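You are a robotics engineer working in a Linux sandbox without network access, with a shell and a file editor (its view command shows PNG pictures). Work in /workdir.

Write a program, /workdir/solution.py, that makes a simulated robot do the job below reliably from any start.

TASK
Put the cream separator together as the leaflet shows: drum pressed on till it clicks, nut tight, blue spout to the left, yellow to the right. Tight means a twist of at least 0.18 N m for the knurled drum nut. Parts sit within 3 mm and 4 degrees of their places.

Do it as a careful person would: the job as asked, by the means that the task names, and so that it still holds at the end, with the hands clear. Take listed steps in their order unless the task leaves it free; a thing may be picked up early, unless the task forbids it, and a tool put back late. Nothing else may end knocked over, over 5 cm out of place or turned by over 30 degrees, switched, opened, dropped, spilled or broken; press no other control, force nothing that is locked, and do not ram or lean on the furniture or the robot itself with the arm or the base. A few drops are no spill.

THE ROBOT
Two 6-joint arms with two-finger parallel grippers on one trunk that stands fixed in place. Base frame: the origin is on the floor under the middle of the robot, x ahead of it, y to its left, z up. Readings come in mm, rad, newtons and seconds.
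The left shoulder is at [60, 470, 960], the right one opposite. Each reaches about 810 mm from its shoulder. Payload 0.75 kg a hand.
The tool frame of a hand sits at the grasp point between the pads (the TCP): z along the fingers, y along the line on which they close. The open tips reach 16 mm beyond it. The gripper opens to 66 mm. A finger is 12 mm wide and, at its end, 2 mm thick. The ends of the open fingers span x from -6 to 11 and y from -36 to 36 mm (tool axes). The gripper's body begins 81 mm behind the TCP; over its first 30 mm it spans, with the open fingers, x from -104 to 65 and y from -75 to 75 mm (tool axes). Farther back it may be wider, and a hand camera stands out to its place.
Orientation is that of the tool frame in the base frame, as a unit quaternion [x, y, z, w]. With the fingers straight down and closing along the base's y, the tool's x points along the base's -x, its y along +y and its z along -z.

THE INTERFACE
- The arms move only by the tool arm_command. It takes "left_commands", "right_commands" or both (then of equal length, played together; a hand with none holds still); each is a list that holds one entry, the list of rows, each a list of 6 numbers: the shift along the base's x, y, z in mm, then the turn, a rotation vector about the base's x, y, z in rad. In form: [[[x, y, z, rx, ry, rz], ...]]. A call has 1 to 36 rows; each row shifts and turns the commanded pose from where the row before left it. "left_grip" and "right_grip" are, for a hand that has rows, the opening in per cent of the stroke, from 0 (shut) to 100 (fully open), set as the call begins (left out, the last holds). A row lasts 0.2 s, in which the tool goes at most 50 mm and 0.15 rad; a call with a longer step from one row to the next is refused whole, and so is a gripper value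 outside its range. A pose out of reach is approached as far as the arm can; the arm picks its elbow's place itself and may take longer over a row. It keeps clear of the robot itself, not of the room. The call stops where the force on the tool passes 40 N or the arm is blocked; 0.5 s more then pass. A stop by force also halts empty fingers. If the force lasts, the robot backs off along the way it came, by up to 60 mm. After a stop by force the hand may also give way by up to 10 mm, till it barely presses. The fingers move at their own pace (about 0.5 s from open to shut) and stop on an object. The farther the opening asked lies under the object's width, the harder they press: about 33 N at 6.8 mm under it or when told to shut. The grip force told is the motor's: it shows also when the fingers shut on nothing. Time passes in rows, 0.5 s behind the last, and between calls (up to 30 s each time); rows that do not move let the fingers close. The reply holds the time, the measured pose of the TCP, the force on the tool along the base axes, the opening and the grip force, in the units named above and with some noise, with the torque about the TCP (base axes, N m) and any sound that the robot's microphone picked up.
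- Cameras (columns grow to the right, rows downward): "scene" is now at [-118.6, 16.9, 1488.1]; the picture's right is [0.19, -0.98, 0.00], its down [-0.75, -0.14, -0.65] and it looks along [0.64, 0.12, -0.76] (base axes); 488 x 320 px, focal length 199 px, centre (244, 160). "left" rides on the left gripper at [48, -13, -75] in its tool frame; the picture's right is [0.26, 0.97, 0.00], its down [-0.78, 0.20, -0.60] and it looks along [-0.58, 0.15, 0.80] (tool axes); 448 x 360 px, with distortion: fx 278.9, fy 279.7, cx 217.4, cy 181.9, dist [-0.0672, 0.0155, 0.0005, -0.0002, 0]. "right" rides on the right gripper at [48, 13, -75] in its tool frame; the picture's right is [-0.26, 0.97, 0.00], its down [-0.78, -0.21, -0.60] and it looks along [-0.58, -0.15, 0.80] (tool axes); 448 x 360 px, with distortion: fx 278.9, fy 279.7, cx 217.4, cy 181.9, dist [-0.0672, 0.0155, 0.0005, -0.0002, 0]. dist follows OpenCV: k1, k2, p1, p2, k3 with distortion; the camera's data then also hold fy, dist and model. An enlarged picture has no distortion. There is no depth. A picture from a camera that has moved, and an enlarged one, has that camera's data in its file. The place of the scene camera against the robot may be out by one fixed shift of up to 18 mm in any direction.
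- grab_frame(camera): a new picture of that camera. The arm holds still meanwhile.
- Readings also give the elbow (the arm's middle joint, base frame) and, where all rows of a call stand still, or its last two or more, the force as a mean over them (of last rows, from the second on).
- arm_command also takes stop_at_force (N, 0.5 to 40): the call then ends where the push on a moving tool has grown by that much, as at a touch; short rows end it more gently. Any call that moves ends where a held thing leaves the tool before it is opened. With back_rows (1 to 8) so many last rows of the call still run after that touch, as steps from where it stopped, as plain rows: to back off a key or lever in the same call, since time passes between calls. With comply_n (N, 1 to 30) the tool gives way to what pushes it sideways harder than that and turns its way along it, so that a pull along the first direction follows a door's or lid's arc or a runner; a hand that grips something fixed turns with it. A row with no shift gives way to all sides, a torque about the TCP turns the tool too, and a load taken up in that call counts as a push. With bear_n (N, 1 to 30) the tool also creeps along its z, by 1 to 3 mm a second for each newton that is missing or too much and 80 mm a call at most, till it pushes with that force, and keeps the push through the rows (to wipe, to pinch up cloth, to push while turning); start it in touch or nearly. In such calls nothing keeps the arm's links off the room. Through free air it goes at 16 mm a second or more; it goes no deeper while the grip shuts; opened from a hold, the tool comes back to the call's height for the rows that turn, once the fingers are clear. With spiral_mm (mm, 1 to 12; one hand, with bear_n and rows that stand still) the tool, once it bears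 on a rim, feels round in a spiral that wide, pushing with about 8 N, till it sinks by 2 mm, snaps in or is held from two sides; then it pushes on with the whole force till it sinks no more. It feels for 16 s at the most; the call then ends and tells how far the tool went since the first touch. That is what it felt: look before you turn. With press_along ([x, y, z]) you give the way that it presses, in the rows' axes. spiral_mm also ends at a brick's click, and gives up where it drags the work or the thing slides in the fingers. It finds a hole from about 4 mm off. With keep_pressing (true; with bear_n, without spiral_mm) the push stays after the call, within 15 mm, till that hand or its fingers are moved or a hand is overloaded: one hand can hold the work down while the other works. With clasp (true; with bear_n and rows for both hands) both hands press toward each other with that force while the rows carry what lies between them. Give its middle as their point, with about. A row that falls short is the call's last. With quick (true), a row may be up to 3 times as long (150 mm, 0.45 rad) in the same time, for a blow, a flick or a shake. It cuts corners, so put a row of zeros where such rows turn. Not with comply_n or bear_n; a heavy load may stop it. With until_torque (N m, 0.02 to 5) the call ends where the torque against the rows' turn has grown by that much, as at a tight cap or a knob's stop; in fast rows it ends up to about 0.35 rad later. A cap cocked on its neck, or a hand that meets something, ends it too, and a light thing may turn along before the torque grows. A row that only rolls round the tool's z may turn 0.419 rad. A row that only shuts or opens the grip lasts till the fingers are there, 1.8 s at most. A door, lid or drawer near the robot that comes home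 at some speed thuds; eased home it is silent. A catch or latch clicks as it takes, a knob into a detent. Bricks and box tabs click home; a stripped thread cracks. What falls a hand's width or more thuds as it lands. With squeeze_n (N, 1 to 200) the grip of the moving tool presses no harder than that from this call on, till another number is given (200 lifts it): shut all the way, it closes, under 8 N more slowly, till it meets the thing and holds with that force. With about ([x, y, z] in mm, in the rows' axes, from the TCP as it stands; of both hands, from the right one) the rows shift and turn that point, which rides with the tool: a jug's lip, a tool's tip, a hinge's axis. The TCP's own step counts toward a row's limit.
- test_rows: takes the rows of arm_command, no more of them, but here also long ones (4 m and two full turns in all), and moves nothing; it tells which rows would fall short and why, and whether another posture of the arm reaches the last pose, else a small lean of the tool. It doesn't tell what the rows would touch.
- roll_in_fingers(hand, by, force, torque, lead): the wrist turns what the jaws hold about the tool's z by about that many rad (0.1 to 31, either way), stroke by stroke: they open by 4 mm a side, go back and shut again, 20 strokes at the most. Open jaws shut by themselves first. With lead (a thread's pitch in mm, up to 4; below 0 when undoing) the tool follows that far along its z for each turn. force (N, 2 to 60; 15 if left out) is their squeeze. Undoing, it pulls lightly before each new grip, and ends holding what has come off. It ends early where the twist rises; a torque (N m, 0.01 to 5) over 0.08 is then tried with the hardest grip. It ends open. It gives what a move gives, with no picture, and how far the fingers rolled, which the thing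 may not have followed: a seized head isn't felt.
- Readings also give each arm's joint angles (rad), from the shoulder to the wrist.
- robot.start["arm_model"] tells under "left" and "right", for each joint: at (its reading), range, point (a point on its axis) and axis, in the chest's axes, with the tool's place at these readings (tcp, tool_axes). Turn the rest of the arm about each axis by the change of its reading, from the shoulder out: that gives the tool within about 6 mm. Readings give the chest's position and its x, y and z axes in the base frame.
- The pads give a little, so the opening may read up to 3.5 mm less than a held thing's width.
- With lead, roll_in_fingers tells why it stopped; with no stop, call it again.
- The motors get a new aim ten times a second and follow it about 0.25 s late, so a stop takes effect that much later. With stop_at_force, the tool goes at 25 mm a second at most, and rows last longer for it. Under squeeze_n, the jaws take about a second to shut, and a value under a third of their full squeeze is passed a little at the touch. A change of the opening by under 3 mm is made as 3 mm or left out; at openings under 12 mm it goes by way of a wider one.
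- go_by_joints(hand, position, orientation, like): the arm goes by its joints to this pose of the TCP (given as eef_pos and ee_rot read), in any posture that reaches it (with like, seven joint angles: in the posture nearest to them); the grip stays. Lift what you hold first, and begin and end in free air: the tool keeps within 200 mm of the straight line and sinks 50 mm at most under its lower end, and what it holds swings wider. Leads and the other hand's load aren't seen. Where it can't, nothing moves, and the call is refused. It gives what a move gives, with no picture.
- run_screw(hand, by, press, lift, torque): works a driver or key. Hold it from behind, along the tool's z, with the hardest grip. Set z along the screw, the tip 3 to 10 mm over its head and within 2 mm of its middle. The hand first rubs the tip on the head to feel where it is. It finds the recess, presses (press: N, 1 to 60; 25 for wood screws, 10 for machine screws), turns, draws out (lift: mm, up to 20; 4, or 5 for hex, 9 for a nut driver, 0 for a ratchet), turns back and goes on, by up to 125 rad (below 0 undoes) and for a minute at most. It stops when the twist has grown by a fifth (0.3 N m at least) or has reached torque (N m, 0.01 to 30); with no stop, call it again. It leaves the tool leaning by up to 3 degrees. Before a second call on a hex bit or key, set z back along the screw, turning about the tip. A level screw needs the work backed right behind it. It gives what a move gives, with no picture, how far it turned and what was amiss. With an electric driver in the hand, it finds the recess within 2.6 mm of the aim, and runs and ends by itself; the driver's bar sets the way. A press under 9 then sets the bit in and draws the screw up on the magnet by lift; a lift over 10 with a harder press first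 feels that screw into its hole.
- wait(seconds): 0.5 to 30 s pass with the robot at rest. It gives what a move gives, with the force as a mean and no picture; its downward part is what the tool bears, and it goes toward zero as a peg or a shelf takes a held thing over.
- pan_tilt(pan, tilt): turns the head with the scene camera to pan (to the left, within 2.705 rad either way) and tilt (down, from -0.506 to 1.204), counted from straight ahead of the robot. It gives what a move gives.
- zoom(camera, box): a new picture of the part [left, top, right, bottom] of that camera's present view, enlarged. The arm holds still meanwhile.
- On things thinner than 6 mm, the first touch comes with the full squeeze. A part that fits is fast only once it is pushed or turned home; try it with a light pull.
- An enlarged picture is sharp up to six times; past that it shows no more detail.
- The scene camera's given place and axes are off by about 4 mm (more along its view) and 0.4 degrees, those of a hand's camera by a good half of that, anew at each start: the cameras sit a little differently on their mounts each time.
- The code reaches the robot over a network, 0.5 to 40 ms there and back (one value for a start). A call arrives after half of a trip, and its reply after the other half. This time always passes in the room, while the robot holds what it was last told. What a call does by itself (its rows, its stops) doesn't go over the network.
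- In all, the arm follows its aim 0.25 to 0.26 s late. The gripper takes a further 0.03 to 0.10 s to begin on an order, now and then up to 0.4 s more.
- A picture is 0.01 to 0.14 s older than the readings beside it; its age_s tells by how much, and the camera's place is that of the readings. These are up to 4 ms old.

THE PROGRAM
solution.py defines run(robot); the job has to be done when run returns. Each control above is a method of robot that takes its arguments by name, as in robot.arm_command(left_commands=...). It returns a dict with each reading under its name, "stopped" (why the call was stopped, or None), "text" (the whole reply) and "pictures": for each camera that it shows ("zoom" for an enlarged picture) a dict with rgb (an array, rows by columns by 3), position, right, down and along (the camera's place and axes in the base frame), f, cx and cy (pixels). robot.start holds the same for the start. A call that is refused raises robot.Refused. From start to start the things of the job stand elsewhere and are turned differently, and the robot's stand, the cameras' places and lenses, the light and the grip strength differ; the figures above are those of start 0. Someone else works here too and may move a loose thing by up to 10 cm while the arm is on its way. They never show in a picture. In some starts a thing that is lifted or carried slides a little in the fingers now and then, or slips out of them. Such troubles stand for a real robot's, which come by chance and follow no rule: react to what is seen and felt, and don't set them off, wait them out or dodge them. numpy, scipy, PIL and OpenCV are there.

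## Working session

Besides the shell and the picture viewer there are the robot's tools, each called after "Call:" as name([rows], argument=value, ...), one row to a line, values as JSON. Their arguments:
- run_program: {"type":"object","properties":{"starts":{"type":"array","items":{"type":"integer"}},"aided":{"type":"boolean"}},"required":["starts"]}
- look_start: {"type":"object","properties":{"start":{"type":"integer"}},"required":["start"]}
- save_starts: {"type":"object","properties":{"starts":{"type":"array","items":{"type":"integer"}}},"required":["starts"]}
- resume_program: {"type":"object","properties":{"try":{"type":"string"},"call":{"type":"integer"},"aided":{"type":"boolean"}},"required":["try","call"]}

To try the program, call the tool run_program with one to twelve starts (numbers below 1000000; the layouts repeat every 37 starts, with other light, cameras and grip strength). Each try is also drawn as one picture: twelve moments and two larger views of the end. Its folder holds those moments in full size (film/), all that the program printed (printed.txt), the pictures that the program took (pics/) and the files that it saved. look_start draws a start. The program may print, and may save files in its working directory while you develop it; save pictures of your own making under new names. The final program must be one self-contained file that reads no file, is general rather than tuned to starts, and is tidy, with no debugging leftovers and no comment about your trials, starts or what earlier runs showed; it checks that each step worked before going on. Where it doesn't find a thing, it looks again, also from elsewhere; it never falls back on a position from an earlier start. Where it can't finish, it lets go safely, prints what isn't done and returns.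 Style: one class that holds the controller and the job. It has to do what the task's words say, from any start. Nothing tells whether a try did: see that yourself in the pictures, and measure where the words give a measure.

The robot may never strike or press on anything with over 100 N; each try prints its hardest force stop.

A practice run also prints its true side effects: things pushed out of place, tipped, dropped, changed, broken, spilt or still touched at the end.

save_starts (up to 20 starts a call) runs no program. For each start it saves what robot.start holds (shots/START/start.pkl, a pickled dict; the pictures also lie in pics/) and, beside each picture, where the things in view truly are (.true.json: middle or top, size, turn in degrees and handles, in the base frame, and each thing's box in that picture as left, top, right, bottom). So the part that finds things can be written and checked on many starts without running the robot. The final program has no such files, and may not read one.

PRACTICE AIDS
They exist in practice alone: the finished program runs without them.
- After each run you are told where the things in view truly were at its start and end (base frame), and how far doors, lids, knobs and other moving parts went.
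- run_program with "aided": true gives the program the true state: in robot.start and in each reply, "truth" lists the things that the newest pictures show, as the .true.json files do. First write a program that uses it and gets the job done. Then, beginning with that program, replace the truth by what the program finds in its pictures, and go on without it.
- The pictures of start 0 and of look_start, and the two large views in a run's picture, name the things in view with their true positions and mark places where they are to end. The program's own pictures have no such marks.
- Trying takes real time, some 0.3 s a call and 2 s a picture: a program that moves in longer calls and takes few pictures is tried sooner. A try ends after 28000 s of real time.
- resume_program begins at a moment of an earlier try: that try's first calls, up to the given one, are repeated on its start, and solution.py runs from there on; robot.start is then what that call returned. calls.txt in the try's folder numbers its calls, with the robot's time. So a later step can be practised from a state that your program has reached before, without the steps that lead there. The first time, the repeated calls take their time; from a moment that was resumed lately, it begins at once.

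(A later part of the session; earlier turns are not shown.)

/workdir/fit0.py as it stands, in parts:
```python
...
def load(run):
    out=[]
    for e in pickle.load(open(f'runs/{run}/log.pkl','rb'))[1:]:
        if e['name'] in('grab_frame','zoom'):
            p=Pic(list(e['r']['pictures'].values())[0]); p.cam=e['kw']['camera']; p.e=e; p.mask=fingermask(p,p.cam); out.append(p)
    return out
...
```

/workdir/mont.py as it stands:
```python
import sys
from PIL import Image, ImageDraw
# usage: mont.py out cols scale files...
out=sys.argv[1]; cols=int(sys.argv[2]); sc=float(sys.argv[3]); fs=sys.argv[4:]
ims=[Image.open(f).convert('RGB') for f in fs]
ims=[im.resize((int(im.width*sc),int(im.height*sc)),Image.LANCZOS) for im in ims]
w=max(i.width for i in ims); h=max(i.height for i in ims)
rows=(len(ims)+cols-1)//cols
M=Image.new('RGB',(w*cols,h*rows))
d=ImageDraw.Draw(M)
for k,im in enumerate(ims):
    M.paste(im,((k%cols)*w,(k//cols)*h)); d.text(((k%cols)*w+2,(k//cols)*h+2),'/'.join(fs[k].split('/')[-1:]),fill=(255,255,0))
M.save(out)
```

```bash
cd /workdir; cat fit0.py fit1.py arm1.py solution.py; ls runs; ls runs/007_start0; ls v | head -80
```

```text
import pickle,json,sys
from trk import *; from shapes0 import *
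from PIL import Image
par={n:dict(v[1]) for n,v in D.items()}
things=json.load(open('shots/0/pics/000_scene.true.json'))['things']; PO=truth_poses(things)
def fingermask(pic,cam):
    if cam=='scene': return np.zeros((pic.h,pic.w),bool)
    dark=cv2.GaussianBlur(pic.rgb.max(2),(0,0),1.5)<52
    return cv2.dilate(cv2.morphologyEx(dark.astype(np.uint8),cv2.MORPH_OPEN,np.ones((9,9))),np.ones((11,11)))>0
def samples(pic,Cm,par,PO,px=5):
    out={}; C=Cm[:3,3]; Ci=inv(Cm)
    for n in PO:
        M=PO[n]@sub(n,par); pr=prof(n,par); Cl=app(inv(M),C); dist=np.linalg.norm(Cl)
        S=contour(pr,Cl,px*dist/pic.f[0]); p,t,nn=points(pr,S); X=app(Ci@M,p); u=pic.proj(X)
        ok=(X[:,2]>30)&(u>3).all(1)&(u[:,0]<pic.w-4)&(u[:,1]<pic.h-4)&(np.abs(X[:,:2]/X[:,2:]).max(1)<1.1)
        ok[ok]&=~pic.mask[u[ok,1].astype(int),u[ok,0].astype(int)]
        W=app(M,p+.4*nn)
        for m in PO:
            if ok.any(): Mi=inv(PO[m]@sub(m,par)); ok[ok]&=~hidden(prof(m,par),app(Mi,W[ok]),app(Mi,C))
        if ok.sum()>5: out[n]=S[ok]
    return out
def geom(pic,Cm,par,PO,SS):
    X=[];U=[];N=[]
    for n,S in SS.items():
        M=inv(Cm)@PO[n]@sub(n,par); p,t,_=points(prof(n,par),S); x=app(M,p); u=pic.proj(x); d=pic.proj(app(M,p+.1*t))-u; d/=np.linalg.norm(d,axis=1)[:,None]
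        X.append(x);U.append(u);N.append(np.c_[d[:,1],-d[:,0]])
    return np.vstack(X),np.vstack(U),np.vstack(N)
def twist(d): return T(d[:3],rv(d[3:]))
def camjac(pic,X,n):
    u=pic.proj(X); G=np.stack([((pic.proj(X+.01*e)-u)*n).sum(1)/.01 for e in np.eye(3)],1)
    return -np.c_[G,np.cross(X,G)]
def align(pic,Cm,par,PO):
    SS=samples(pic,Cm,par,PO); X,u,n=geom(pic,Cm,par,PO,SS); F=pic.field(3.); best=(-1,)
    e=np.c_[n[:,0]**2-n[:,1]**2,2*n[:,0]*n[:,1]].astype(np.float32); R=int(min(pic.f[0]*.13,150)); Fp=cv2.copyMakeBorder(F,R,R,R,R,cv2.BORDER_CONSTANT)
    zc=np.median(X[:,2]); xc=X.mean(0)
    for roll in np.radians(np.arange(-6,6.1,2)):
      for dz in(-.05,-.025,0,.025,.05):
        Dm=T(xc*(1+dz))@twist(np.array([0,0,0,0,0,roll]))@T(-xc); v=np.round(pic.proj(app(Dm,X))).astype(int); K=np.zeros_like(F); ok=(v>=0).all(1)&(v[:,0]<pic.w)&(v[:,1]<pic.h)
        np.add.at(K,(v[ok,1],v[ok,0]),e[ok]); sc=cv2.matchTemplate(Fp,K,cv2.TM_CCORR)/len(X); j=np.unravel_index(sc.argmax(),sc.shape)
        if sc.max()>best[0]: best=(sc.max(),Dm,(np.array(j[::-1])-R)/pic.f)
    _,Dm,s=best; Dm=T([s[0]*zc*.5,s[1]*zc*.5,0],rv([-s[1]*.45,s[0]*.45,0]))@Dm
    return Cm@inv(Dm)
def refine(pic,Cm,par,PO,rngs=(12,10,8,6,4,3,3,2,2)):
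    for rng in rngs:
        SS=samples(pic,Cm,par,PO); X,u,n=geom(pic,Cm,par,PO,SS); r,w=edges(pic,u,n,rng); Jm=camjac(pic,X,n); d=np.zeros(6)
        E=inv(pic.given)@Cm; e=np.r_[E[:3,3],logR(E[:3,:3])]; L=np.diag(1/np.r_[[15.]*3,[.06]*3]**2)*rng**2*4
        for it in range(4):
            ww=w/(1+((r-Jm@d)/(rng*.3))**2); d=np.linalg.solve(Jm.T@(Jm*ww[:,None])+L,Jm.T@(ww*r)-L@e)
        Cm=Cm@twist(d)
    return Cm,np.mean((w>0)&(abs(r)<1))
def draw(pic,Cm,par,PO,sc=1):
    im=cv2.resize(pic.rgb,None,fx=sc,fy=sc,interpolation=cv2.INTER_CUBIC); _,u,_=geom(pic,Cm,par,PO,samples(pic,Cm,par,PO,4))
    for p in (u+.5)*sc-.5: cv2.circle(im,tuple(np.round(p*16).astype(int)),int(8*sc),(255,0,0),-1,cv2.LINE_AA,4)
    return im
def load(run):
    out=[]
    for e in pickle.load(open(f'runs/{run}/log.pkl','rb'))[1:]:
        if e['name'] in('grab_frame','zoom'):
            p=Pic(list(e['r']['pictures'].values())[0]); p.cam=e['kw']['camera']; p.e=e; p.mask=fingermask(p,p.cam); out.append(p)
    return out
def sheet(ims,fn,cols=4):
    h=max(i.shape[0] for i in ims); w=max(i.shape[1] for i in ims); M=np.zeros((h*((len(ims)+cols-1)//cols),w*cols,3),np.uint8)
    for k,i in enumerate(ims): M[(k//cols)*h:(k//cols)*h+i.shape[0],(k%cols)*w:(k%cols)*w+i.shape[1]]=i
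    Image.fromarray(M).save(fn)
if __name__=='__main__':
    pics=load('006_start0')[1:]+load('007_start0'); res=[]
    for k,p in enumerate(pics):
        try:
            if p.e['name']=='zoom' and p.cam!='scene': Cm=p.given@inv(pics[k-1].given)@res[-1]
            else: Cm=align(p,p.given,par,PO)
            Cm,q=refine(p,Cm,par,PO)
        except Exception as ex: Cm,q=p.given,0
        res.append(Cm); p.q=q
        if k<38: print(k,p.cam,p.e['name'],'%.2f'%q,(Cm[:3,3]-p.given[:3,3]).round(1),np.degrees(logR(Cm[:3,:3]@p.given[:3,:3].T)).round(1))
    print([round(p.q,2) for p in pics[38:]])
    pickle.dump(res,open('cams0.pkl','wb'))
    sheet([draw(p,c,par,PO) for p,c in list(zip(pics,res))[0:12]],'v/a.png')
from fit0 import *
import os
pics=load('006_start0')[1:]+load('007_start0')
if os.path.exists('bundle.pkl'):
    cams,par0,PO=pickle.load(open('bundle.pkl','rb'))
    for n in par:
        for k in par[n]: par[n][k]=par0.get(n,{}).get(k,par[n][k])
else:
    cams=[]
    for k,p in enumerate(pics):
        if p.e['name']=='zoom' and p.cam!='scene': Cm=p.given@inv(pics[k-1].given)@cams[-1]
        else: Cm=align(p,p.given,par,PO)
        cams.append(refine(p,Cm,par,PO)[0])
for a in sys.argv[1:]:
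    n,k,v=a.split(':'); par[n][k]=float(v)
keys=[(n,k) for n in par for k in par[n]]; base=[n for n in PO if not n.endswith('tube')]; PO0=truth_poses(things)
nk=len(keys); ng=nk+3*len(base)
for rng in (6,5,4,3,3,2,2,2):
    H=np.eye(ng)*np.r_[[1/2.**2]*nk,[1/.15**2,1/.15**2,1/.005**2]*len(base)]*30; g=np.zeros(ng); st=[]
    for i,n in enumerate(base):
        E=inv(PO0[n])@PO[n]; g[nk+3*i:nk+3*i+3]=-np.diag(H)[nk+3*i:nk+3*i+3]*np.r_[E[:2,3],logR(E[:3,:3])[2]]
    for p,Cm in zip(pics,cams):
        SS=samples(p,Cm,par,PO); X,u,n=geom(p,Cm,par,PO,SS); r,w=edges(p,u,n,rng); p.q=np.mean((w>0)&(abs(r)<1)); w=w/(1+(r/(rng*.25))**2)**2*(p.q>.4)
        Jc=camjac(p,X,n); Jg=np.zeros((len(r),ng)); o=0
        for m,S in SS.items():
            sl=slice(o,o+len(S)); o+=len(S)
            for k in par[m]:
                par[m][k]+=.01; x=app(inv(Cm)@PO[m]@sub(m,par),points(prof(m,par),S)[0]); par[m][k]-=.01
                Jg[sl,keys.index((m,k))]=((p.proj(x)-u[sl])*n[sl]).sum(1)/.01
            i=base.index({'btube':'blue','ytube':'yellow'}.get(m,m)); pl=app(sub(m,par),points(prof(m,par),S)[0])
            for j,e in enumerate(np.eye(6)[[0,1,5]]*[1e-2,1e-2,0,0,0,1e-4]):
                Jg[sl,nk+3*i+j]=((p.proj(app(inv(Cm)@PO[m]@twist(e),pl))-u[sl])*n[sl]).sum(1)/e.max()
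        A=Jc.T@(Jc*w[:,None])+np.diag(1/np.r_[[3.]*3,[.01]*3]**2); B=Jc.T@(Jg*w[:,None]); b=Jc.T@(w*r); Ai=np.linalg.inv(A)
        H+=Jg.T@(Jg*w[:,None])-B.T@Ai@B; g+=Jg.T@(w*r)-B.T@Ai@b; st.append((Ai,B,b))
    d=np.linalg.solve(H,g)
    for (n,k),v in zip(keys,d): par[n][k]+=v
    for i,n in enumerate(base): v=d[nk+3*i:nk+3*i+3]; PO[n]=PO[n]@twist(np.r_[v[:2],0,0,0,v[2]])
    PO['btube']=PO['blue']; PO['ytube']=PO['yellow']
    cams=[c@twist(Ai@(b-B@d)) for c,(Ai,B,b) in zip(cams,st)]
pickle.dump((cams,par,PO),open('bundle.pkl','wb'))
for n in par: print(n,' '.join(f'{k}={v:.1f}' for k,v in par[n].items()),(inv(PO0[n])@PO[n])[:2,3].round(2))
print(' '.join('%.2f'%p.q for p in pics))
Z=[(p,c) for p,c in zip(pics,cams) if p.e['name']=='zoom' and p.cam!='scene']
sheet([draw(*Z[i],par,PO)[::-1,::-1] for i in (0,3,5,6,8,10,14,16,18,19,22,23)],'v/a.png')
from fit0 import *
from lib0 import Kin
np.set_printoptions(linewidth=200,suppress=True,precision=2)
pics=load('006_start0')[1:]; cams,par,PO=pickle.load(open('bundle.pkl','rb'))
st=pickle.load(open('runs/006_start0/log.pkl','rb'))[0]['r']
def skew(v): return np.array([[0,-v[2],v[1]],[v[2],0,-v[0]],[-v[1],v[0],0]])
for h in('right','left'):
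    K=Kin(st['arm_model'][h],np.array(st['chest position'])); data=[]
    for k,(p,c) in enumerate(zip(pics,cams)):
        if p.cam==h and not(h=='right' and k==13):
            s=p.e['state']; q=np.array(s[h+'_joint angles'])[[0,1,3,4,5,6]]; P=T(s[h+'_eef_pos'],Rot.from_quat(s[h+'_ee_rot']).as_matrix())
            Tt=c@inv(p.given)@P; A,Jm,ax,pt=K.fk(q,True)
            y=np.r_[Tt[:3,3]-P[:3,3],logR(Tt[:3,:3]@P[:3,:3].T)]
            R=P[:3,:3]; Z=np.zeros((3,3))
            B={'off':(Jm,.04),'mp':(np.r_[R,Z],2.5),'mr':(np.r_[skew(p.given[:3,3]-P[:3,3])@R,R],.004),'base':(np.r_[np.eye(3),Z],5),
               'ponly':(np.r_[Jm[:3],np.zeros((3,6))],.04),'toolrot':(np.r_[Z,R],.04),'baserot':(np.r_[-skew(P[:3,3]-pt[1]),np.eye(3)],.02),'brot_tcp':(np.r_[Z,np.eye(3)],.04),
               'len':(np.r_[np.c_[(pt[2]-pt[1])/300,(pt[4]-pt[2])/300],np.zeros((3,2))],3)}
            data.append((y,B))
    W=np.tile([2,2,2,500,500,500],len(data)); Y=np.concatenate([d[0] for d in data])
    for use in (['off','mp','mr'],['off','mp','mr','base'],['off','mp','mr','ponly'],['off','mp','mr','ponly','base'],['off','mp','mr','toolrot'],['off','mp','mr','baserot'],['off','mp','mr','baserot','base'],['off','mp','mr','len']):
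        A=np.vstack([np.hstack([d[1][u][0]*d[1][u][1] for u in use]) for d in data]); x=np.linalg.solve((A*W[:,None]**2).T@A+np.eye(A.shape[1]),(A*W[:,None]**2).T@Y); r=(Y-A@x).reshape(-1,6); r[:,3:]*=57.3
        o=0; s=''
        for u in use:
            n=data[0][1][u][0].shape[1]; sc=data[0][1][u][1]; s+=f' {u} {x[o:o+n]*sc*(57.3 if sc<1 else 1)}'; o+=n
        print(h,np.sqrt((r**2).mean(0)),s)
import sys; sys.path.insert(0,'/workdir')
from lib0 import *
from kin import *
from fr4 import torque
np.set_printoptions(precision=1,suppress=True,linewidth=200)
SAG=np.array([0,2.8,2.8,12,10,0])/1000
def run(robot):
    d=Dev(robot); rad=np.radians; rng=np.random.default_rng(0); out=[]
    meas=lambda h:ik(SH[h],d.pose(h))
    for h in SH: q=meas(h); d.cmd[h]=fk(SH[h],q-SAG*torque(SH[h],q))
    trim={h:np.zeros(6) for h in SH}
    def move(qs,n,hold,learn):
        kw={}
        for h in SH:
            rows=[]; q0=meas(h); dr=np.clip((qs[h]-q0)/np.array([.001,.001,.002,.003,.003,.004]),-1,1)
            for f in np.arange(1,n+1)/n:
                q=q0+f*(qs[h]-q0); tau=torque(SH[h],q); D=(np.array([4.3,4,7,2.5,2,4.5])+np.array([0,1,0,0,0,0])*abs(tau))/1000
                P=fk(SH[h],q-SAG*tau+D*dr+trim[h]); rows+=d.rows(h,P,n=1); d.cmd[h]=P
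            kw[h+'_commands']=[rows+[[0]*6]*hold]
        q0={h:meas(h) for h in SH}
        r=d.call('arm_command',**kw)
        if r['stopped'] or 'reach' in r['text']: print(r['text'])
        e={}
        for h in SH:
            A=fk(SH[h],qs[h]); B=d.pose(h); e[h]=np.r_[(B-A)[:3,3],np.degrees(logR(B[:3,:3]@A[:3,:3].T))]
            out.append((h,q0[h],qs[h],ik(SH[h],d.cmd[h]),meas(h),n,hold,r[h+'_contact_force'],r[h+'_joint angles']))
            trim[h]+=learn*(qs[h]-meas(h))
        return e
    for hold in(0,2):
      E=[]
      for base in ([.6,.55,1.05,0,.9,0],[.5,-.1,1.7,.2,1.2,.5],[.6,.55,.8,-.3,.8,-.5]):
        B={'right':np.array(base),'left':np.array(base)*[-1,1,1,-1,1,-1]}
        move(B,20,0,0)
        for i in range(3):
            dq=rng.uniform(-1,1,6)*[.03,.03,.06,.1,.1,.1]; Q={h:B[h]+dq for h in SH}
            es=[move(Q,4 if k==0 else 1,hold,.5) for k in range(4)]
            for k in range(3):
                for h in SH: P=fk(SH[h],Q[h]); P[2,3]-=4; Q[h]=ik(SH[h],P)
                es.append(move(Q,2,hold,.5))
            for h in SH: E.append([e[h] for e in es])
      print('hold',hold); print(np.sqrt((np.array(E)**2).mean(0)).round(2).tolist())
    pickle.dump(out,open('fr2.pkl','wb'))
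002_start1
004_start0
005_start0
006_start0
007_start0
008_start0
009_start1
009_start2
009_start3
009_start4
010_start1
010_start2
010_start3
011_start2
calls.txt
film
film.png
log.pkl
pics
printed.txt
solution.py
a.png
b.png
```

Call:
look_start(start=0)

```text
t: 0.0
left_eef_pos: [294.3, 196.7, 1110.5]
left_ee_rot: [0.002, 1.0, 0.007, -0.007]
left_contact_force: [0.2, 0.1, 0.9]
left_moment: [-0.01, 0.05, -0.02]
left_gripper_width: 66.1
left_grasp_force: 0.1
left_joint angles: [0.86, 0.03, 0.0, 1.367, 0.002, 1.766, 0.857]
left_elbow: [104.9, 418.1, 1258.2]
right_eef_pos: [271.6, -97.2, 1057.8]
right_ee_rot: [-0.003, 1.0, -0.01, -0.007]
right_contact_force: [0.1, -0.1, -0.2]
right_moment: [0.01, -0.03, 0.0]
right_gripper_width: 66.1
right_grasp_force: 0.0
right_joint angles: [1.054, 0.258, 0.0, 1.237, 0.003, 1.669, 1.047]
right_elbow: [126.0, -352.8, 1235.0]
chest position: [0.1, 0.1, 960.0]
chest axes: [[1.0, 0.0, 0.0], [0.0, 1.0, 0.0], [0.0, 0.0, 1.0]]
head pan, tilt: [0.188, 0.864]
pictures: runs/012_start0/pics/000_scene.png, runs/012_start0/pics/000_right.png, runs/012_start0/pics/000_left.png
```

View /workdir/runs/012_start0/pics/000_scene.png

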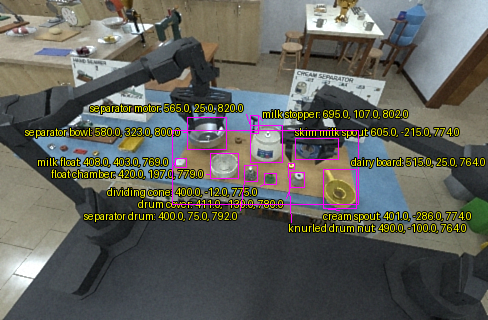

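```bash
cd /workdir; python -c "
import json
d=json.load(open('shots/0/pics/000_scene.true.json'))
for t in d['things']: print(t)
print([k for k in d if k!='things'])
"; ls runs/006_start0/pics | head -60
```

```text
{'name': 'dividing cone', 'centre': [400.0, -12.0, 775.0], 'size': [52.0, 52.0, 34.0], 'yaw': -90.0, 'tilt': 0, 'foot_top_z': [758.0, 792.0], 'box': [264, 173, 276, 184]}
{'name': 'drum cover', 'centre': [411.0, -130.0, 780.0], 'size': [58.0, 58.0, 44.0], 'yaw': 51.0, 'tilt': 0, 'foot_top_z': [758.0, 802.0], 'box': [290, 172, 304, 187]}
{'name': 'skim milk spout', 'centre': [605.0, -215.0, 774.0], 'size': [120.0, 201.0, 32.0], 'yaw': 0.0, 'tilt': 0, 'foot_top_z': [758.0, 790.0], 'box': [295, 138, 338, 159]}
{'name': 'cream spout', 'centre': [401.0, -286.0, 774.0], 'size': [120.0, 186.0, 32.0], 'yaw': 107.0, 'tilt': 0, 'foot_top_z': [758.0, 790.0], 'box': [323, 169, 356, 208]}
{'name': 'float chamber', 'centre': [420.0, 197.0, 779.0], 'size': [120.0, 120.0, 42.0], 'yaw': -90.0, 'tilt': 0, 'foot_top_z': [758.0, 800.0], 'box': [210, 153, 238, 178]}
{'name': 'milk float', 'centre': [408.0, 403.0, 769.0], 'size': [43.0, 43.0, 23.0], 'yaw': 18.0, 'tilt': 0, 'foot_top_z': [758.0, 781.0], 'box': [175, 158, 186, 167]}
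{'name': 'separator bowl', 'centre': [580.0, 323.0, 800.0], 'size': [184.0, 184.0, 84.0], 'yaw': -90.0, 'tilt': 0, 'foot_top_z': [758.0, 842.0], 'box': [187, 117, 226, 149]}
{'name': 'milk stopper', 'centre': [695.0, 107.0, 802.0], 'size': [44.0, 20.0, 104.0], 'yaw': -122.0, 'tilt': 0, 'foot_top_z': [750.0, 854.0], 'box': [250, 115, 258, 133]}
{'name': 'separator drum', 'centre': [400.0, 75.0, 792.0], 'size': [58.0, 58.0, 69.0], 'yaw': -90.0, 'tilt': 0, 'foot_top_z': [758.0, 827.0], 'box': [244, 165, 257, 181]}
{'name': 'knurled drum nut', 'centre': [490.0, -100.0, 764.0], 'size': [29.0, 29.0, 12.0], 'yaw': -90.0, 'tilt': 0, 'foot_top_z': [758.0, 770.0], 'box': [288, 163, 294, 169]}
{'name': 'separator motor', 'centre': [565.0, 25.0, 820.0], 'size': [152.0, 152.0, 124.0], 'yaw': -90.0, 'tilt': 0, 'foot_top_z': [758.0, 882.0], 'box': [250, 125, 282, 162]}
{'name': 'dairy board', 'centre': [515.0, 25.0, 764.0], 'size': [800.0, 330.0, 28.0], 'yaw': -90.0, 'tilt': 0, 'foot_top_z': [750.0, 778.0], 'box': [172, 130, 358, 204]}
['time_s']
000_left.json
000_left.png
000_right.json
000_right.png
000_scene.json
000_scene.png
003_scene.json
003_scene.png
004_zoom.json
004_zoom.png
005_zoom.json
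005_zoom.png
006_zoom.json
006_zoom.png
007_zoom.json
007_zoom.png
009_right.json
009_right.png
011_right.json
011_right.png
014_right.json
014_right.png
016_right.json
016_right.png
018_right.json
018_right.png
020_right.json
020_right.png
023_right.json
023_right.png
025_right.json
025_right.png
027_right.json
027_right.png
030_right.json
030_right.png
032_right.json
032_right.png
034_right.json
034_right.png
037_right.json
037_right.png
039_right.json
039_right.png
041_right.json
041_right.png
044_right.json
044_right.png
046_right.json
046_right.png
050_left.json
050_left.png
052_left.json
052_left.png
054_left.json
054_left.png
056_left.json
056_left.png
059_left.json
059_left.png
```

```bash
cd /workdir; python mont.py v/a.png 3 1 runs/006_start0/pics/00[3-7]_*.png runs/006_start0/pics/009_right.png; ls runs/007_start0/pics | grep png | tr '\n' ' '
```

```text
000_left.png 000_right.png 000_scene.png 007_right.png 008_zoom.png 013_right.png 014_zoom.png 019_right.png 020_zoom.png 024_right.png 025_zoom.png 030_right.png 031_zoom.png 036_right.png 037_zoom.png 042_right.png 043_zoom.png 047_right.png 048_zoom.png 053_right.png 054_zoom.png 059_right.png 060_zoom.png 065_right.png 066_zoom.png 071_right.png 072_zoom.png 077_right.png 078_zoom.png 082_right.png 083_zoom.png 091_left.png 092_zoom.png 097_left.png 098_zoom.png 103_left.png 104_zoom.png 108_left.png 109_zoom.png 114_left.png 115_zoom.png 120_left.png 121_zoom.png 126_left.png 127_zoom.png 131_left.png 132_zoom.png 137_left.png 138_zoom.png 142_left.png 143_zoom.png 
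```

View /workdir/v/a.png

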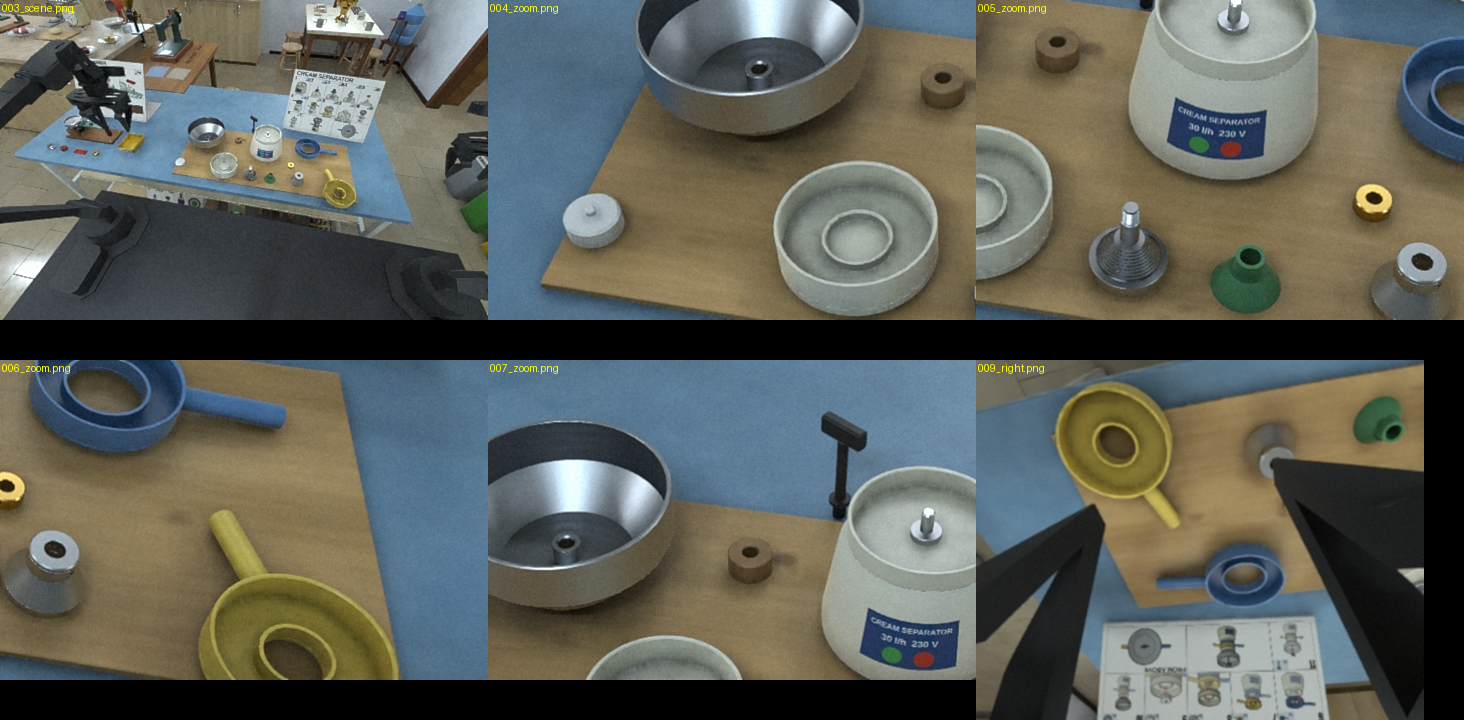

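```bash
cd /workdir; df -h . | tail -1; du -sh runs/007_start0; cat runs/006_start0/pics/004_zoom.json; echo; cat runs/006_start0/pics/003_scene.json; echo; head -c 900 runs/006_start0/calls.txt; python - <<'E'
import pickle,numpy as np
L=pickle.load(open('runs/006_start0/log.pkl','rb'))
for i in (1,2,3,4,9):
    e=L[i]; print(e['name'],{k:(v if k not in('left_commands','right_commands') else '..') for k,v in e['kw'].items()},{k:v for k,v in e['r'].items() if k not in('pictures','text')},list(e['r'].get('pictures',{})))
print(L[1]['r']['text'])
print({k:v for k,v in L[9]['r']['pictures']['right'].items() if k!='rgb'})
import json
for s in range(37):
    st=pickle.load(open(f'shots/{s}/start.pkl','rb')); p=st['pictures']['scene']
    th={t['name']:t for t in json.load(open(f'shots/{s}/pics/000_scene.true.json'))['things']}
    print(s,np.round(p['position']).astype(int),round(p['f']),st['head pan, tilt'],th['separator motor']['yaw'],th['dairy board']['yaw'],end=' | ')
E
```

```text
/dev/vda        252G  1.6G   80G   2% /
40M	runs/007_start0
{"position": [-118.6, 16.9, 1488.1], "right": [0.188, -0.9822, 0.0], "down": [-0.7469, -0.1429, -0.6494], "along": [0.6378, 0.1221, -0.7605], "f": 1199.9, "cx": 488.0, "cy": 205.2, "age_s": 0.051}
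{"position": [-118.6, 16.9, 1488.1], "right": [0.188, -0.9822, 0.0], "down": [-0.7469, -0.1429, -0.6494], "along": [0.6378, 0.1221, -0.7605], "f": 199.2, "cx": 244.0, "cy": 160.0, "age_s": 0.031}
1 2.1 s arm_command
2 4.8 s arm_command
3 4.8 s grab_frame
4 4.9 s zoom
5 4.9 s zoom
6 4.9 s zoom
7 4.9 s zoom
8 7.4 s arm_command
9 7.5 s grab_frame
10 9.2 s arm_command
11 9.2 s grab_frame
12 10.7 s arm_command
13 10.7 s grab_frame
14 12.0 s arm_command
15 12.1 s grab_frame
16 13.4 s arm_command
17 13.4 s grab_frame
18 14.5 s arm_command
19 14.5 s grab_frame
20 16.1 s arm_command
21 16.1 s grab_frame
22 18.4 s arm_command
23 18.4 s grab_frame
24 20.7 s arm_command
25 20.7 s grab_frame
26 25.1 s arm_command
27 25.1 s grab_frame
28 27.2 s arm_command
29 27.2 s grab_frame
30 29.7 s arm_command
31 29.7 s grab_frame
32 31.0 s arm_command
33 31.1 s grab_frame
34 33.5 s arm_command
35 33.5 s grab_frame
36 35.8 s arm_command
37 35.8 s grab_frame
38 38.4 s arm_command
39 38.4 s grab_frame
40 40.1 s arm_command
41 40.1 s grab_frame
42 42.4 s arm_command
43 44.9 s arm_command
44 44.9 s grab_framearm_command {'left_commands': '..'} {'stopped': None, 't': 2.1, 'left_eef_pos': [250.9, 451.3, 1105.7], 'left_ee_rot': [-0.002, 1.0, -0.006, 0.003], 'left_contact_force': [2.6, -0.2, 3.3], 'left_moment': [0.01, -0.06, 0.06], 'left_gripper_width': 66.1, 'left_grasp_force': 0.0, 'left_joint angles': [0.086, -0.541, 0.0, 1.918, 0.012, 1.759, 0.091], 'left_elbow': [-43.0, 479.1, 1248.0], 'right_eef_pos': [271.6, -97.2, 1057.7], 'right_ee_rot': [-0.003, 1.0, -0.01, -0.007], 'right_contact_force': [0.6, 1.2, 0.1], 'right_moment': [-0.07, 0.07, -0.01], 'right_gripper_width': 66.1, 'right_grasp_force': 0.0, 'right_joint angles': [1.054, 0.258, 0.0, 1.237, 0.003, 1.669, 1.047], 'right_elbow': [126.0, -352.8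, 1235.0], "left joints allow a turn about the tool's z of": [3.142, -2.967], 'chest position': [0.1, 0.1, 960.0], 'chest axes': [[1.0, 0.0, 0.0], [0.0, 1.0, 0.0], [0.0, 0.0, 1.0]], 'head pan, tilt': [0.188, 0.864], 'truth': [{'name': 'dividing cone', 'centre': [400.0, -12.0, 775.0], 'size': [52.0, 52.0, 34.0], 'yaw': -90.0, 'tilt': 0, 'foot_top_z': [758.0, 792.0]}, {'name': 'drum cover', 'centre': [411.0, -130.0, 780.0], 'size': [58.0, 58.0, 44.0], 'yaw': 51.0, 'tilt': 0, 'foot_top_z': [758.0, 802.0]}, {'name': 'skim milk spout', 'centre': [605.0, -215.0, 774.0], 'size': [120.0, 201.0, 32.0], 'yaw': 0.0, 'tilt': 0, 'foot_top_z': [758.0, 790.0]}, {'name': 'cream spout', 'centre': [401.0, -286.0, 774.0], 'size': [120.0, 186.0, 32.0], 'yaw': 107.0, 'tilt': 0, 'foot_top_z': [758.0, 790.0]}, {'name': 'float chamber', 'centre': [420.0, 197.0, 779.0], 'size': [120.0, 120.0, 42.0], 'yaw': -90.0, 'tilt': 0, 'foot_top_z': [758.0, 800.0]}, {'name': 'milk float', 'centre': [408.0, 403.0, 769.0], 'size': [43.0, 43.0, 23.0], 'yaw': 18.0, 'tilt': 0, 'foot_top_z': [758.0, 781.0]}, {'name': 'separator bowl', 'centre': [580.0, 323.0, 800.0], 'size': [184.0, 184.0, 84.0], 'yaw': -90.0, 'tilt': 0, 'foot_top_z': [758.0, 842.0]}, {'name': 'milk stopper', 'centre': [695.0, 107.0, 802.0], 'size': [44.0, 20.0, 104.0], 'yaw': -122.0, 'tilt': 0, 'foot_top_z': [750.0, 854.0]}, {'name': 'separator drum', 'centre': [400.0, 75.0, 792.0], 'size': [58.0, 58.0, 69.0], 'yaw': -90.0, 'tilt': 0, 'foot_top_z': [758.0, 827.0]}, {'name': 'knurled drum nut', 'centre': [490.0, -100.0, 764.0], 'size': [29.0, 29.0, 12.0], 'yaw': -90.0, 'tilt': 0, 'foot_top_z': [758.0, 770.0]}, {'name': 'separator motor', 'centre': [565.0, 25.0, 820.0], 'size': [152.0, 152.0, 124.0], 'yaw': -90.0, 'tilt': 0, 'foot_top_z': [758.0,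 882.0]}, {'name': 'dairy board', 'centre': [515.0, 25.0, 764.0], 'size': [800.0, 330.0, 28.0], 'yaw': -90.0, 'tilt': 0, 'foot_top_z': [750.0, 778.0]}]} []
arm_command {'right_commands': '..'} {'stopped': None, 't': 4.8, 'left_eef_pos': [250.4, 451.2, 1105.4], 'left_ee_rot': [-0.002, 1.0, -0.007, 0.002], 'left_contact_force': [1.7, -1.7, 2.1], 'left_moment': [0.06, -0.03, 0.05], 'left_gripper_width': 66.1, 'left_grasp_force': 0.1, 'left_joint angles': [0.086, -0.543, 0.0, 1.92, 0.014, 1.759, 0.089], 'left_elbow': [-44.0, 479.0, 1247.9], 'right_eef_pos': [253.5, -449.2, 1106.5], 'right_ee_rot': [0.001, 1.0, 0.008, 0.004], 'right_contact_force': [2.7, 0.4, 1.5], 'right_moment': [-0.01, -0.06, -0.08], 'right_gripper_width': 66.1, 'right_grasp_force': 0.1, 'right_joint angles': [0.091, -0.534, 0.0, 1.911, 0.016, 1.758, 0.094], 'right_elbow': [-40.7, -479.0, 1249.0], "right joints allow a turn about the tool's z of": [2.967, -3.142], 'chest position': [0.1, 0.1, 960.0], 'chest axes': [[1.0, 0.0, 0.0], [0.0, 1.0, 0.0], [0.0, 0.0, 1.0]], 'head pan, tilt': [0.188, 0.864], 'truth': [{'name': 'dividing cone', 'centre': [400.0, -12.0, 775.0], 'size': [52.0, 52.0, 34.0], 'yaw': -90.0, 'tilt': 0, 'foot_top_z': [758.0, 792.0]}, {'name': 'drum cover', 'centre': [411.0, -130.0, 780.0], 'size': [58.0, 58.0, 44.0], 'yaw': 51.0, 'tilt': 0, 'foot_top_z': [758.0, 802.0]}, {'name': 'skim milk spout', 'centre': [605.0, -215.0, 774.0], 'size': [120.0, 201.0, 32.0], 'yaw': 0.0, 'tilt': 0, 'foot_top_z': [758.0, 790.0]}, {'name': 'cream spout', 'centre': [401.0, -286.0, 774.0], 'size': [120.0, 186.0, 32.0], 'yaw': 107.0, 'tilt': 0, 'foot_top_z': [758.0, 790.0]}, {'name': 'float chamber', 'centre': [420.0, 197.0, 779.0], 'size': [120.0, 120.0, 42.0], 'yaw': -90.0, 'tilt': 0, 'foot_top_z': [758.0, 800.0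]}, {'name': 'milk float', 'centre': [408.0, 403.0, 769.0], 'size': [43.0, 43.0, 23.0], 'yaw': 18.0, 'tilt': 0, 'foot_top_z': [758.0, 781.0]}, {'name': 'separator bowl', 'centre': [580.0, 323.0, 800.0], 'size': [184.0, 184.0, 84.0], 'yaw': -90.0, 'tilt': 0, 'foot_top_z': [758.0, 842.0]}, {'name': 'milk stopper', 'centre': [695.0, 107.0, 802.0], 'size': [44.0, 20.0, 104.0], 'yaw': -122.0, 'tilt': 0, 'foot_top_z': [750.0, 854.0]}, {'name': 'separator drum', 'centre': [400.0, 75.0, 792.0], 'size': [58.0, 58.0, 69.0], 'yaw': -90.0, 'tilt': 0, 'foot_top_z': [758.0, 827.0]}, {'name': 'knurled drum nut', 'centre': [490.0, -100.0, 764.0], 'size': [29.0, 29.0, 12.0], 'yaw': -90.0, 'tilt': 0, 'foot_top_z': [758.0, 770.0]}]} []
grab_frame {'camera': 'scene'} {'stopped': None, 'taken': '', 'truth': [{'name': 'dividing cone', 'centre': [400.0, -12.0, 775.0], 'size': [52.0, 52.0, 34.0], 'yaw': -90.0, 'tilt': 0, 'foot_top_z': [758.0, 792.0]}, {'name': 'drum cover', 'centre': [411.0, -130.0, 780.0], 'size': [58.0, 58.0, 44.0], 'yaw': 51.0, 'tilt': 0, 'foot_top_z': [758.0, 802.0]}, {'name': 'skim milk spout', 'centre': [605.0, -215.0, 774.0], 'size': [120.0, 201.0, 32.0], 'yaw': 0.0, 'tilt': 0, 'foot_top_z': [758.0, 790.0]}, {'name': 'cream spout', 'centre': [401.0, -286.0, 774.0], 'size': [120.0, 186.0, 32.0], 'yaw': 107.0, 'tilt': 0, 'foot_top_z': [758.0, 790.0]}, {'name': 'float chamber', 'centre': [420.0, 197.0, 779.0], 'size': [120.0, 120.0, 42.0], 'yaw': -90.0, 'tilt': 0, 'foot_top_z': [758.0, 800.0]}, {'name': 'milk float', 'centre': [408.0, 403.0, 769.0], 'size': [43.0, 43.0, 23.0], 'yaw': 18.0, 'tilt': 0, 'foot_top_z': [758.0, 781.0]}, {'name': 'separator bowl', 'centre': [580.0, 323.0, 800.0], 'size': [184.0, 184.0, 84.0], 'yaw': -90.0, 'tilt': 0, 'foot_top_z': [758.0, 842.0]},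 {'name': 'milk stopper', 'centre': [695.0, 107.0, 802.0], 'size': [44.0, 20.0, 104.0], 'yaw': -122.0, 'tilt': 0, 'foot_top_z': [750.0, 854.0]}, {'name': 'separator drum', 'centre': [400.0, 75.0, 792.0], 'size': [58.0, 58.0, 69.0], 'yaw': -90.0, 'tilt': 0, 'foot_top_z': [758.0, 827.0]}, {'name': 'knurled drum nut', 'centre': [490.0, -100.0, 764.0], 'size': [29.0, 29.0, 12.0], 'yaw': -90.0, 'tilt': 0, 'foot_top_z': [758.0, 770.0]}]} ['scene']
zoom {'camera': 'scene', 'box': [163, 126, 244, 179]} {'stopped': None, '6.02 times; it has an f, cx and cy of its own': '', 'truth': [{'name': 'dividing cone', 'centre': [400.0, -12.0, 775.0], 'size': [52.0, 52.0, 34.0], 'yaw': -90.0, 'tilt': 0, 'foot_top_z': [758.0, 792.0]}, {'name': 'drum cover', 'centre': [411.0, -130.0, 780.0], 'size': [58.0, 58.0, 44.0], 'yaw': 51.0, 'tilt': 0, 'foot_top_z': [758.0, 802.0]}, {'name': 'skim milk spout', 'centre': [605.0, -215.0, 774.0], 'size': [120.0, 201.0, 32.0], 'yaw': 0.0, 'tilt': 0, 'foot_top_z': [758.0, 790.0]}, {'name': 'cream spout', 'centre': [401.0, -286.0, 774.0], 'size': [120.0, 186.0, 32.0], 'yaw': 107.0, 'tilt': 0, 'foot_top_z': [758.0, 790.0]}, {'name': 'float chamber', 'centre': [420.0, 197.0, 779.0], 'size': [120.0, 120.0, 42.0], 'yaw': -90.0, 'tilt': 0, 'foot_top_z': [758.0, 800.0]}, {'name': 'milk float', 'centre': [408.0, 403.0, 769.0], 'size': [43.0, 43.0, 23.0], 'yaw': 18.0, 'tilt': 0, 'foot_top_z': [758.0, 781.0]}, {'name': 'separator bowl', 'centre': [580.0, 323.0, 800.0], 'size': [184.0, 184.0, 84.0], 'yaw': -90.0, 'tilt': 0, 'foot_top_z': [758.0, 842.0]}, {'name': 'milk stopper', 'centre': [695.0, 107.0, 802.0], 'size': [44.0, 20.0, 104.0], 'yaw': -122.0, 'tilt': 0, 'foot_top_z': [750.0, 854.0]}, {'name': 'separator drum', 'centre': [400.0, 75.0, 792.0], 'size': [58.0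, 58.0, 69.0], 'yaw': -90.0, 'tilt': 0, 'foot_top_z': [758.0, 827.0]}, {'name': 'knurled drum nut', 'centre': [490.0, -100.0, 764.0], 'size': [29.0, 29.0, 12.0], 'yaw': -90.0, 'tilt': 0, 'foot_top_z': [758.0, 770.0]}]} ['zoom']
grab_frame {'camera': 'right'} {'stopped': None, 'taken': '', 'truth': [{'name': 'dividing cone', 'centre': [400.0, -12.0, 775.0], 'size': [52.0, 52.0, 34.0], 'yaw': -90.0, 'tilt': 0, 'foot_top_z': [758.0, 792.0]}, {'name': 'drum cover', 'centre': [411.0, -130.0, 780.0], 'size': [58.0, 58.0, 44.0], 'yaw': 51.0, 'tilt': 0, 'foot_top_z': [758.0, 802.0]}, {'name': 'skim milk spout', 'centre': [605.0, -215.0, 774.0], 'size': [120.0, 201.0, 32.0], 'yaw': 0.0, 'tilt': 0, 'foot_top_z': [758.0, 790.0]}, {'name': 'cream spout', 'centre': [401.0, -286.0, 774.0], 'size': [120.0, 186.0, 32.0], 'yaw': 107.0, 'tilt': 0, 'foot_top_z': [758.0, 790.0]}, {'name': 'float chamber', 'centre': [420.0, 197.0, 779.0], 'size': [120.0, 120.0, 42.0], 'yaw': -90.0, 'tilt': 0, 'foot_top_z': [758.0, 800.0]}, {'name': 'milk float', 'centre': [408.0, 403.0, 769.0], 'size': [43.0, 43.0, 23.0], 'yaw': 18.0, 'tilt': 0, 'foot_top_z': [758.0, 781.0]}, {'name': 'separator bowl', 'centre': [580.0, 323.0, 800.0], 'size': [184.0, 184.0, 84.0], 'yaw': -90.0, 'tilt': 0, 'foot_top_z': [758.0, 842.0]}, {'name': 'milk stopper', 'centre': [695.0, 107.0, 802.0], 'size': [44.0, 20.0, 104.0], 'yaw': -122.0, 'tilt': 0, 'foot_top_z': [750.0, 854.0]}, {'name': 'separator drum', 'centre': [400.0, 75.0, 792.0], 'size': [58.0, 58.0, 69.0], 'yaw': -90.0, 'tilt': 0, 'foot_top_z': [758.0, 827.0]}, {'name': 'knurled drum nut', 'centre': [490.0, -100.0, 764.0], 'size': [29.0, 29.0, 12.0], 'yaw': -90.0, 'tilt': 0, 'foot_top_z': [758.0, 770.0]}, {'name': 'separator motor', 'centre': [565.0, 25.0, 820.0], 'size':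 [152.0, 152.0, 124.0], 'yaw': -90.0, 'tilt': 0, 'foot_top_z': [758.0, 882.0]}, {'name': 'dairy board', 'centre': [515.0, 25.0, 764.0], 'size': [800.0, 330.0, 28.0], 'yaw': -90.0, 'tilt': 0, 'foot_top_z': [750.0, 778.0]}]} ['right']
t: 2.1
left_eef_pos: [250.9, 451.3, 1105.7]
left_ee_rot: [-0.002, 1.0, -0.006, 0.003]
left_contact_force: [2.6, -0.2, 3.3]
left_moment: [0.01, -0.06, 0.06]
left_gripper_width: 66.1
left_grasp_force: 0.0
left_joint angles: [0.086, -0.541, 0.0, 1.918, 0.012, 1.759, 0.091]
left_elbow: [-43.0, 479.1, 1248.0]
right_eef_pos: [271.6, -97.2, 1057.7]
right_ee_rot: [-0.003, 1.0, -0.01, -0.007]
right_contact_force: [0.6, 1.2, 0.1]
right_moment: [-0.07, 0.07, -0.01]
right_gripper_width: 66.1
right_grasp_force: 0.0
right_joint angles: [1.054, 0.258, 0.0, 1.237, 0.003, 1.669, 1.047]
right_elbow: [126.0, -352.8, 1235.0]
left joints allow a turn about the tool's z of: [3.142, -2.967]
chest position: [0.1, 0.1, 960.0]
chest axes: [[1.0, 0.0, 0.0], [0.0, 1.0, 0.0], [0.0, 0.0, 1.0]]
head pan, tilt: [0.188, 0.864]
{'position': array([ 276.8, -192.1, 1076.7]), 'right': array([0.2513, 0.9679, 0.0019]), 'down': array([ 0.7801, -0.2036,  0.5916]), 'along': array([ 0.573 , -0.1472, -0.8063]), 'f': 278.9, 'cx': 217.4, 'cy': 181.9, 'fy': 279.7, 'dist': array([-0.0672,  0.0155,  0.0005, -0.0002,  0.    ]), 'model': 'radial', 'age_s': 0.03}
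0 [-119   17 1488] 199 [0.188, 0.864] -90.0 -90.0 | 1 [-112  -13 1497] 185 [-0.141, 0.77] -90.0 -90.0 | 2 [-115    0 1491] 204 [0.002, 0.836] -90.0 -90.0 | 3 [-110  -10 1500] 197 [-0.103, 0.737] -90.0 -90.0 | 4 [-115   11 1492] 184 [0.117, 0.822] -90.0 -90.0 | 5 [-123  -15 1483] 195 [-0.173, 0.925] -90.0 -90.0 | 6 [-123  -15 1482] 206 [-0.176, 0.929] -90.0 -90.0 | 7 [-118  -12 1488] 214 [-0.133, 0.871] -90.0 -90.0 | 8 [-134  -14 1471] 208 [-0.183, 1.073] -90.0 -90.0 | 9 [-125    5 1479] 252 [0.063, 0.969] -90.0 -90.0 | 10 [-118   -3 1487] 247 [-0.031, 0.876] -90.0 -90.0 | 11 [-119    3 1485] 250 [0.03, 0.899] -90.0 -90.0 | 12 [-135  -13 1470] 202 [-0.18, 1.084] -90.0 -90.0 | 13 [-135  -14 1471] 200 [-0.192, 1.077] -90.0 -90.0 | 14 [-111  -12 1498] 225 [-0.122, 0.756] -90.0 -90.0 | 15 [-122   15 1484] 184 [0.173, 0.916] -90.0 -90.0 | 16 [-107   -2 1504] 193 [-0.017, 0.696] -90.0 -90.0 | 17 [-114   12 1493] 217 [0.129, 0.808] -90.0 -90.0 | 18 [-115   -1 1492] 236 [-0.005, 0.827] -90.0 -90.0 | 19 [-118   19 1489] 200 [0.215, 0.853] -90.0 -90.0 | 20 [-111  -22 1502] 220 [-0.222, 0.721] -90.0 -90.0 | 21 [-127   -2 1477] 193 [-0.026, 0.997] -90.0 -90.0 | 22 [-108   -2 1503] 183 [-0.019, 0.707] -90.0 -90.0 | 23 [-127  -10 1477] 196 [-0.12, 0.993] -90.0 -90.0 | 24 [-132   20 1474] 200 [0.265, 1.028] -90.0 -90.0 | 25 [-118  -10 1488] 207 [-0.108, 0.864] -90.0 -90.0 | 26 [-126   -1 1478] 208 [-0.009, 0.984] -90.0 -90.0 | 27 [-112  -20 1500] 183 [-0.208, 0.744] -90.0 -90.0 | 28 [-126   -5 1478] 246 [-0.065, 0.981] -90.0 -90.0 | 29 [-112   -6 1496] 224 [-0.066, 0.777] -90.0 -90.0 | 30 [-116   -3 1490] 214 [-0.035, 0.843] -90.0 -90.0 | 31 [-111  -12 1498] 203 [-0.119, 0.756] -90.0 -90.0 | 32 [-123  -13 1482] 188 [-0.155, 0.935] -90.0 -90.0 | 33 [-118  -20 1489] 195 [-0.227, 0.852] -90.0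 -90.0 | 34 [-131  -15 1474] 235 [-0.19, 1.03] -90.0 -90.0 | 35 [-126   -6 1478] 245 [-0.073, 0.988] -90.0 -90.0 | 36 [-114    1 1493] 247 [0.009, 0.813] -90.0 -90.0 | 
```

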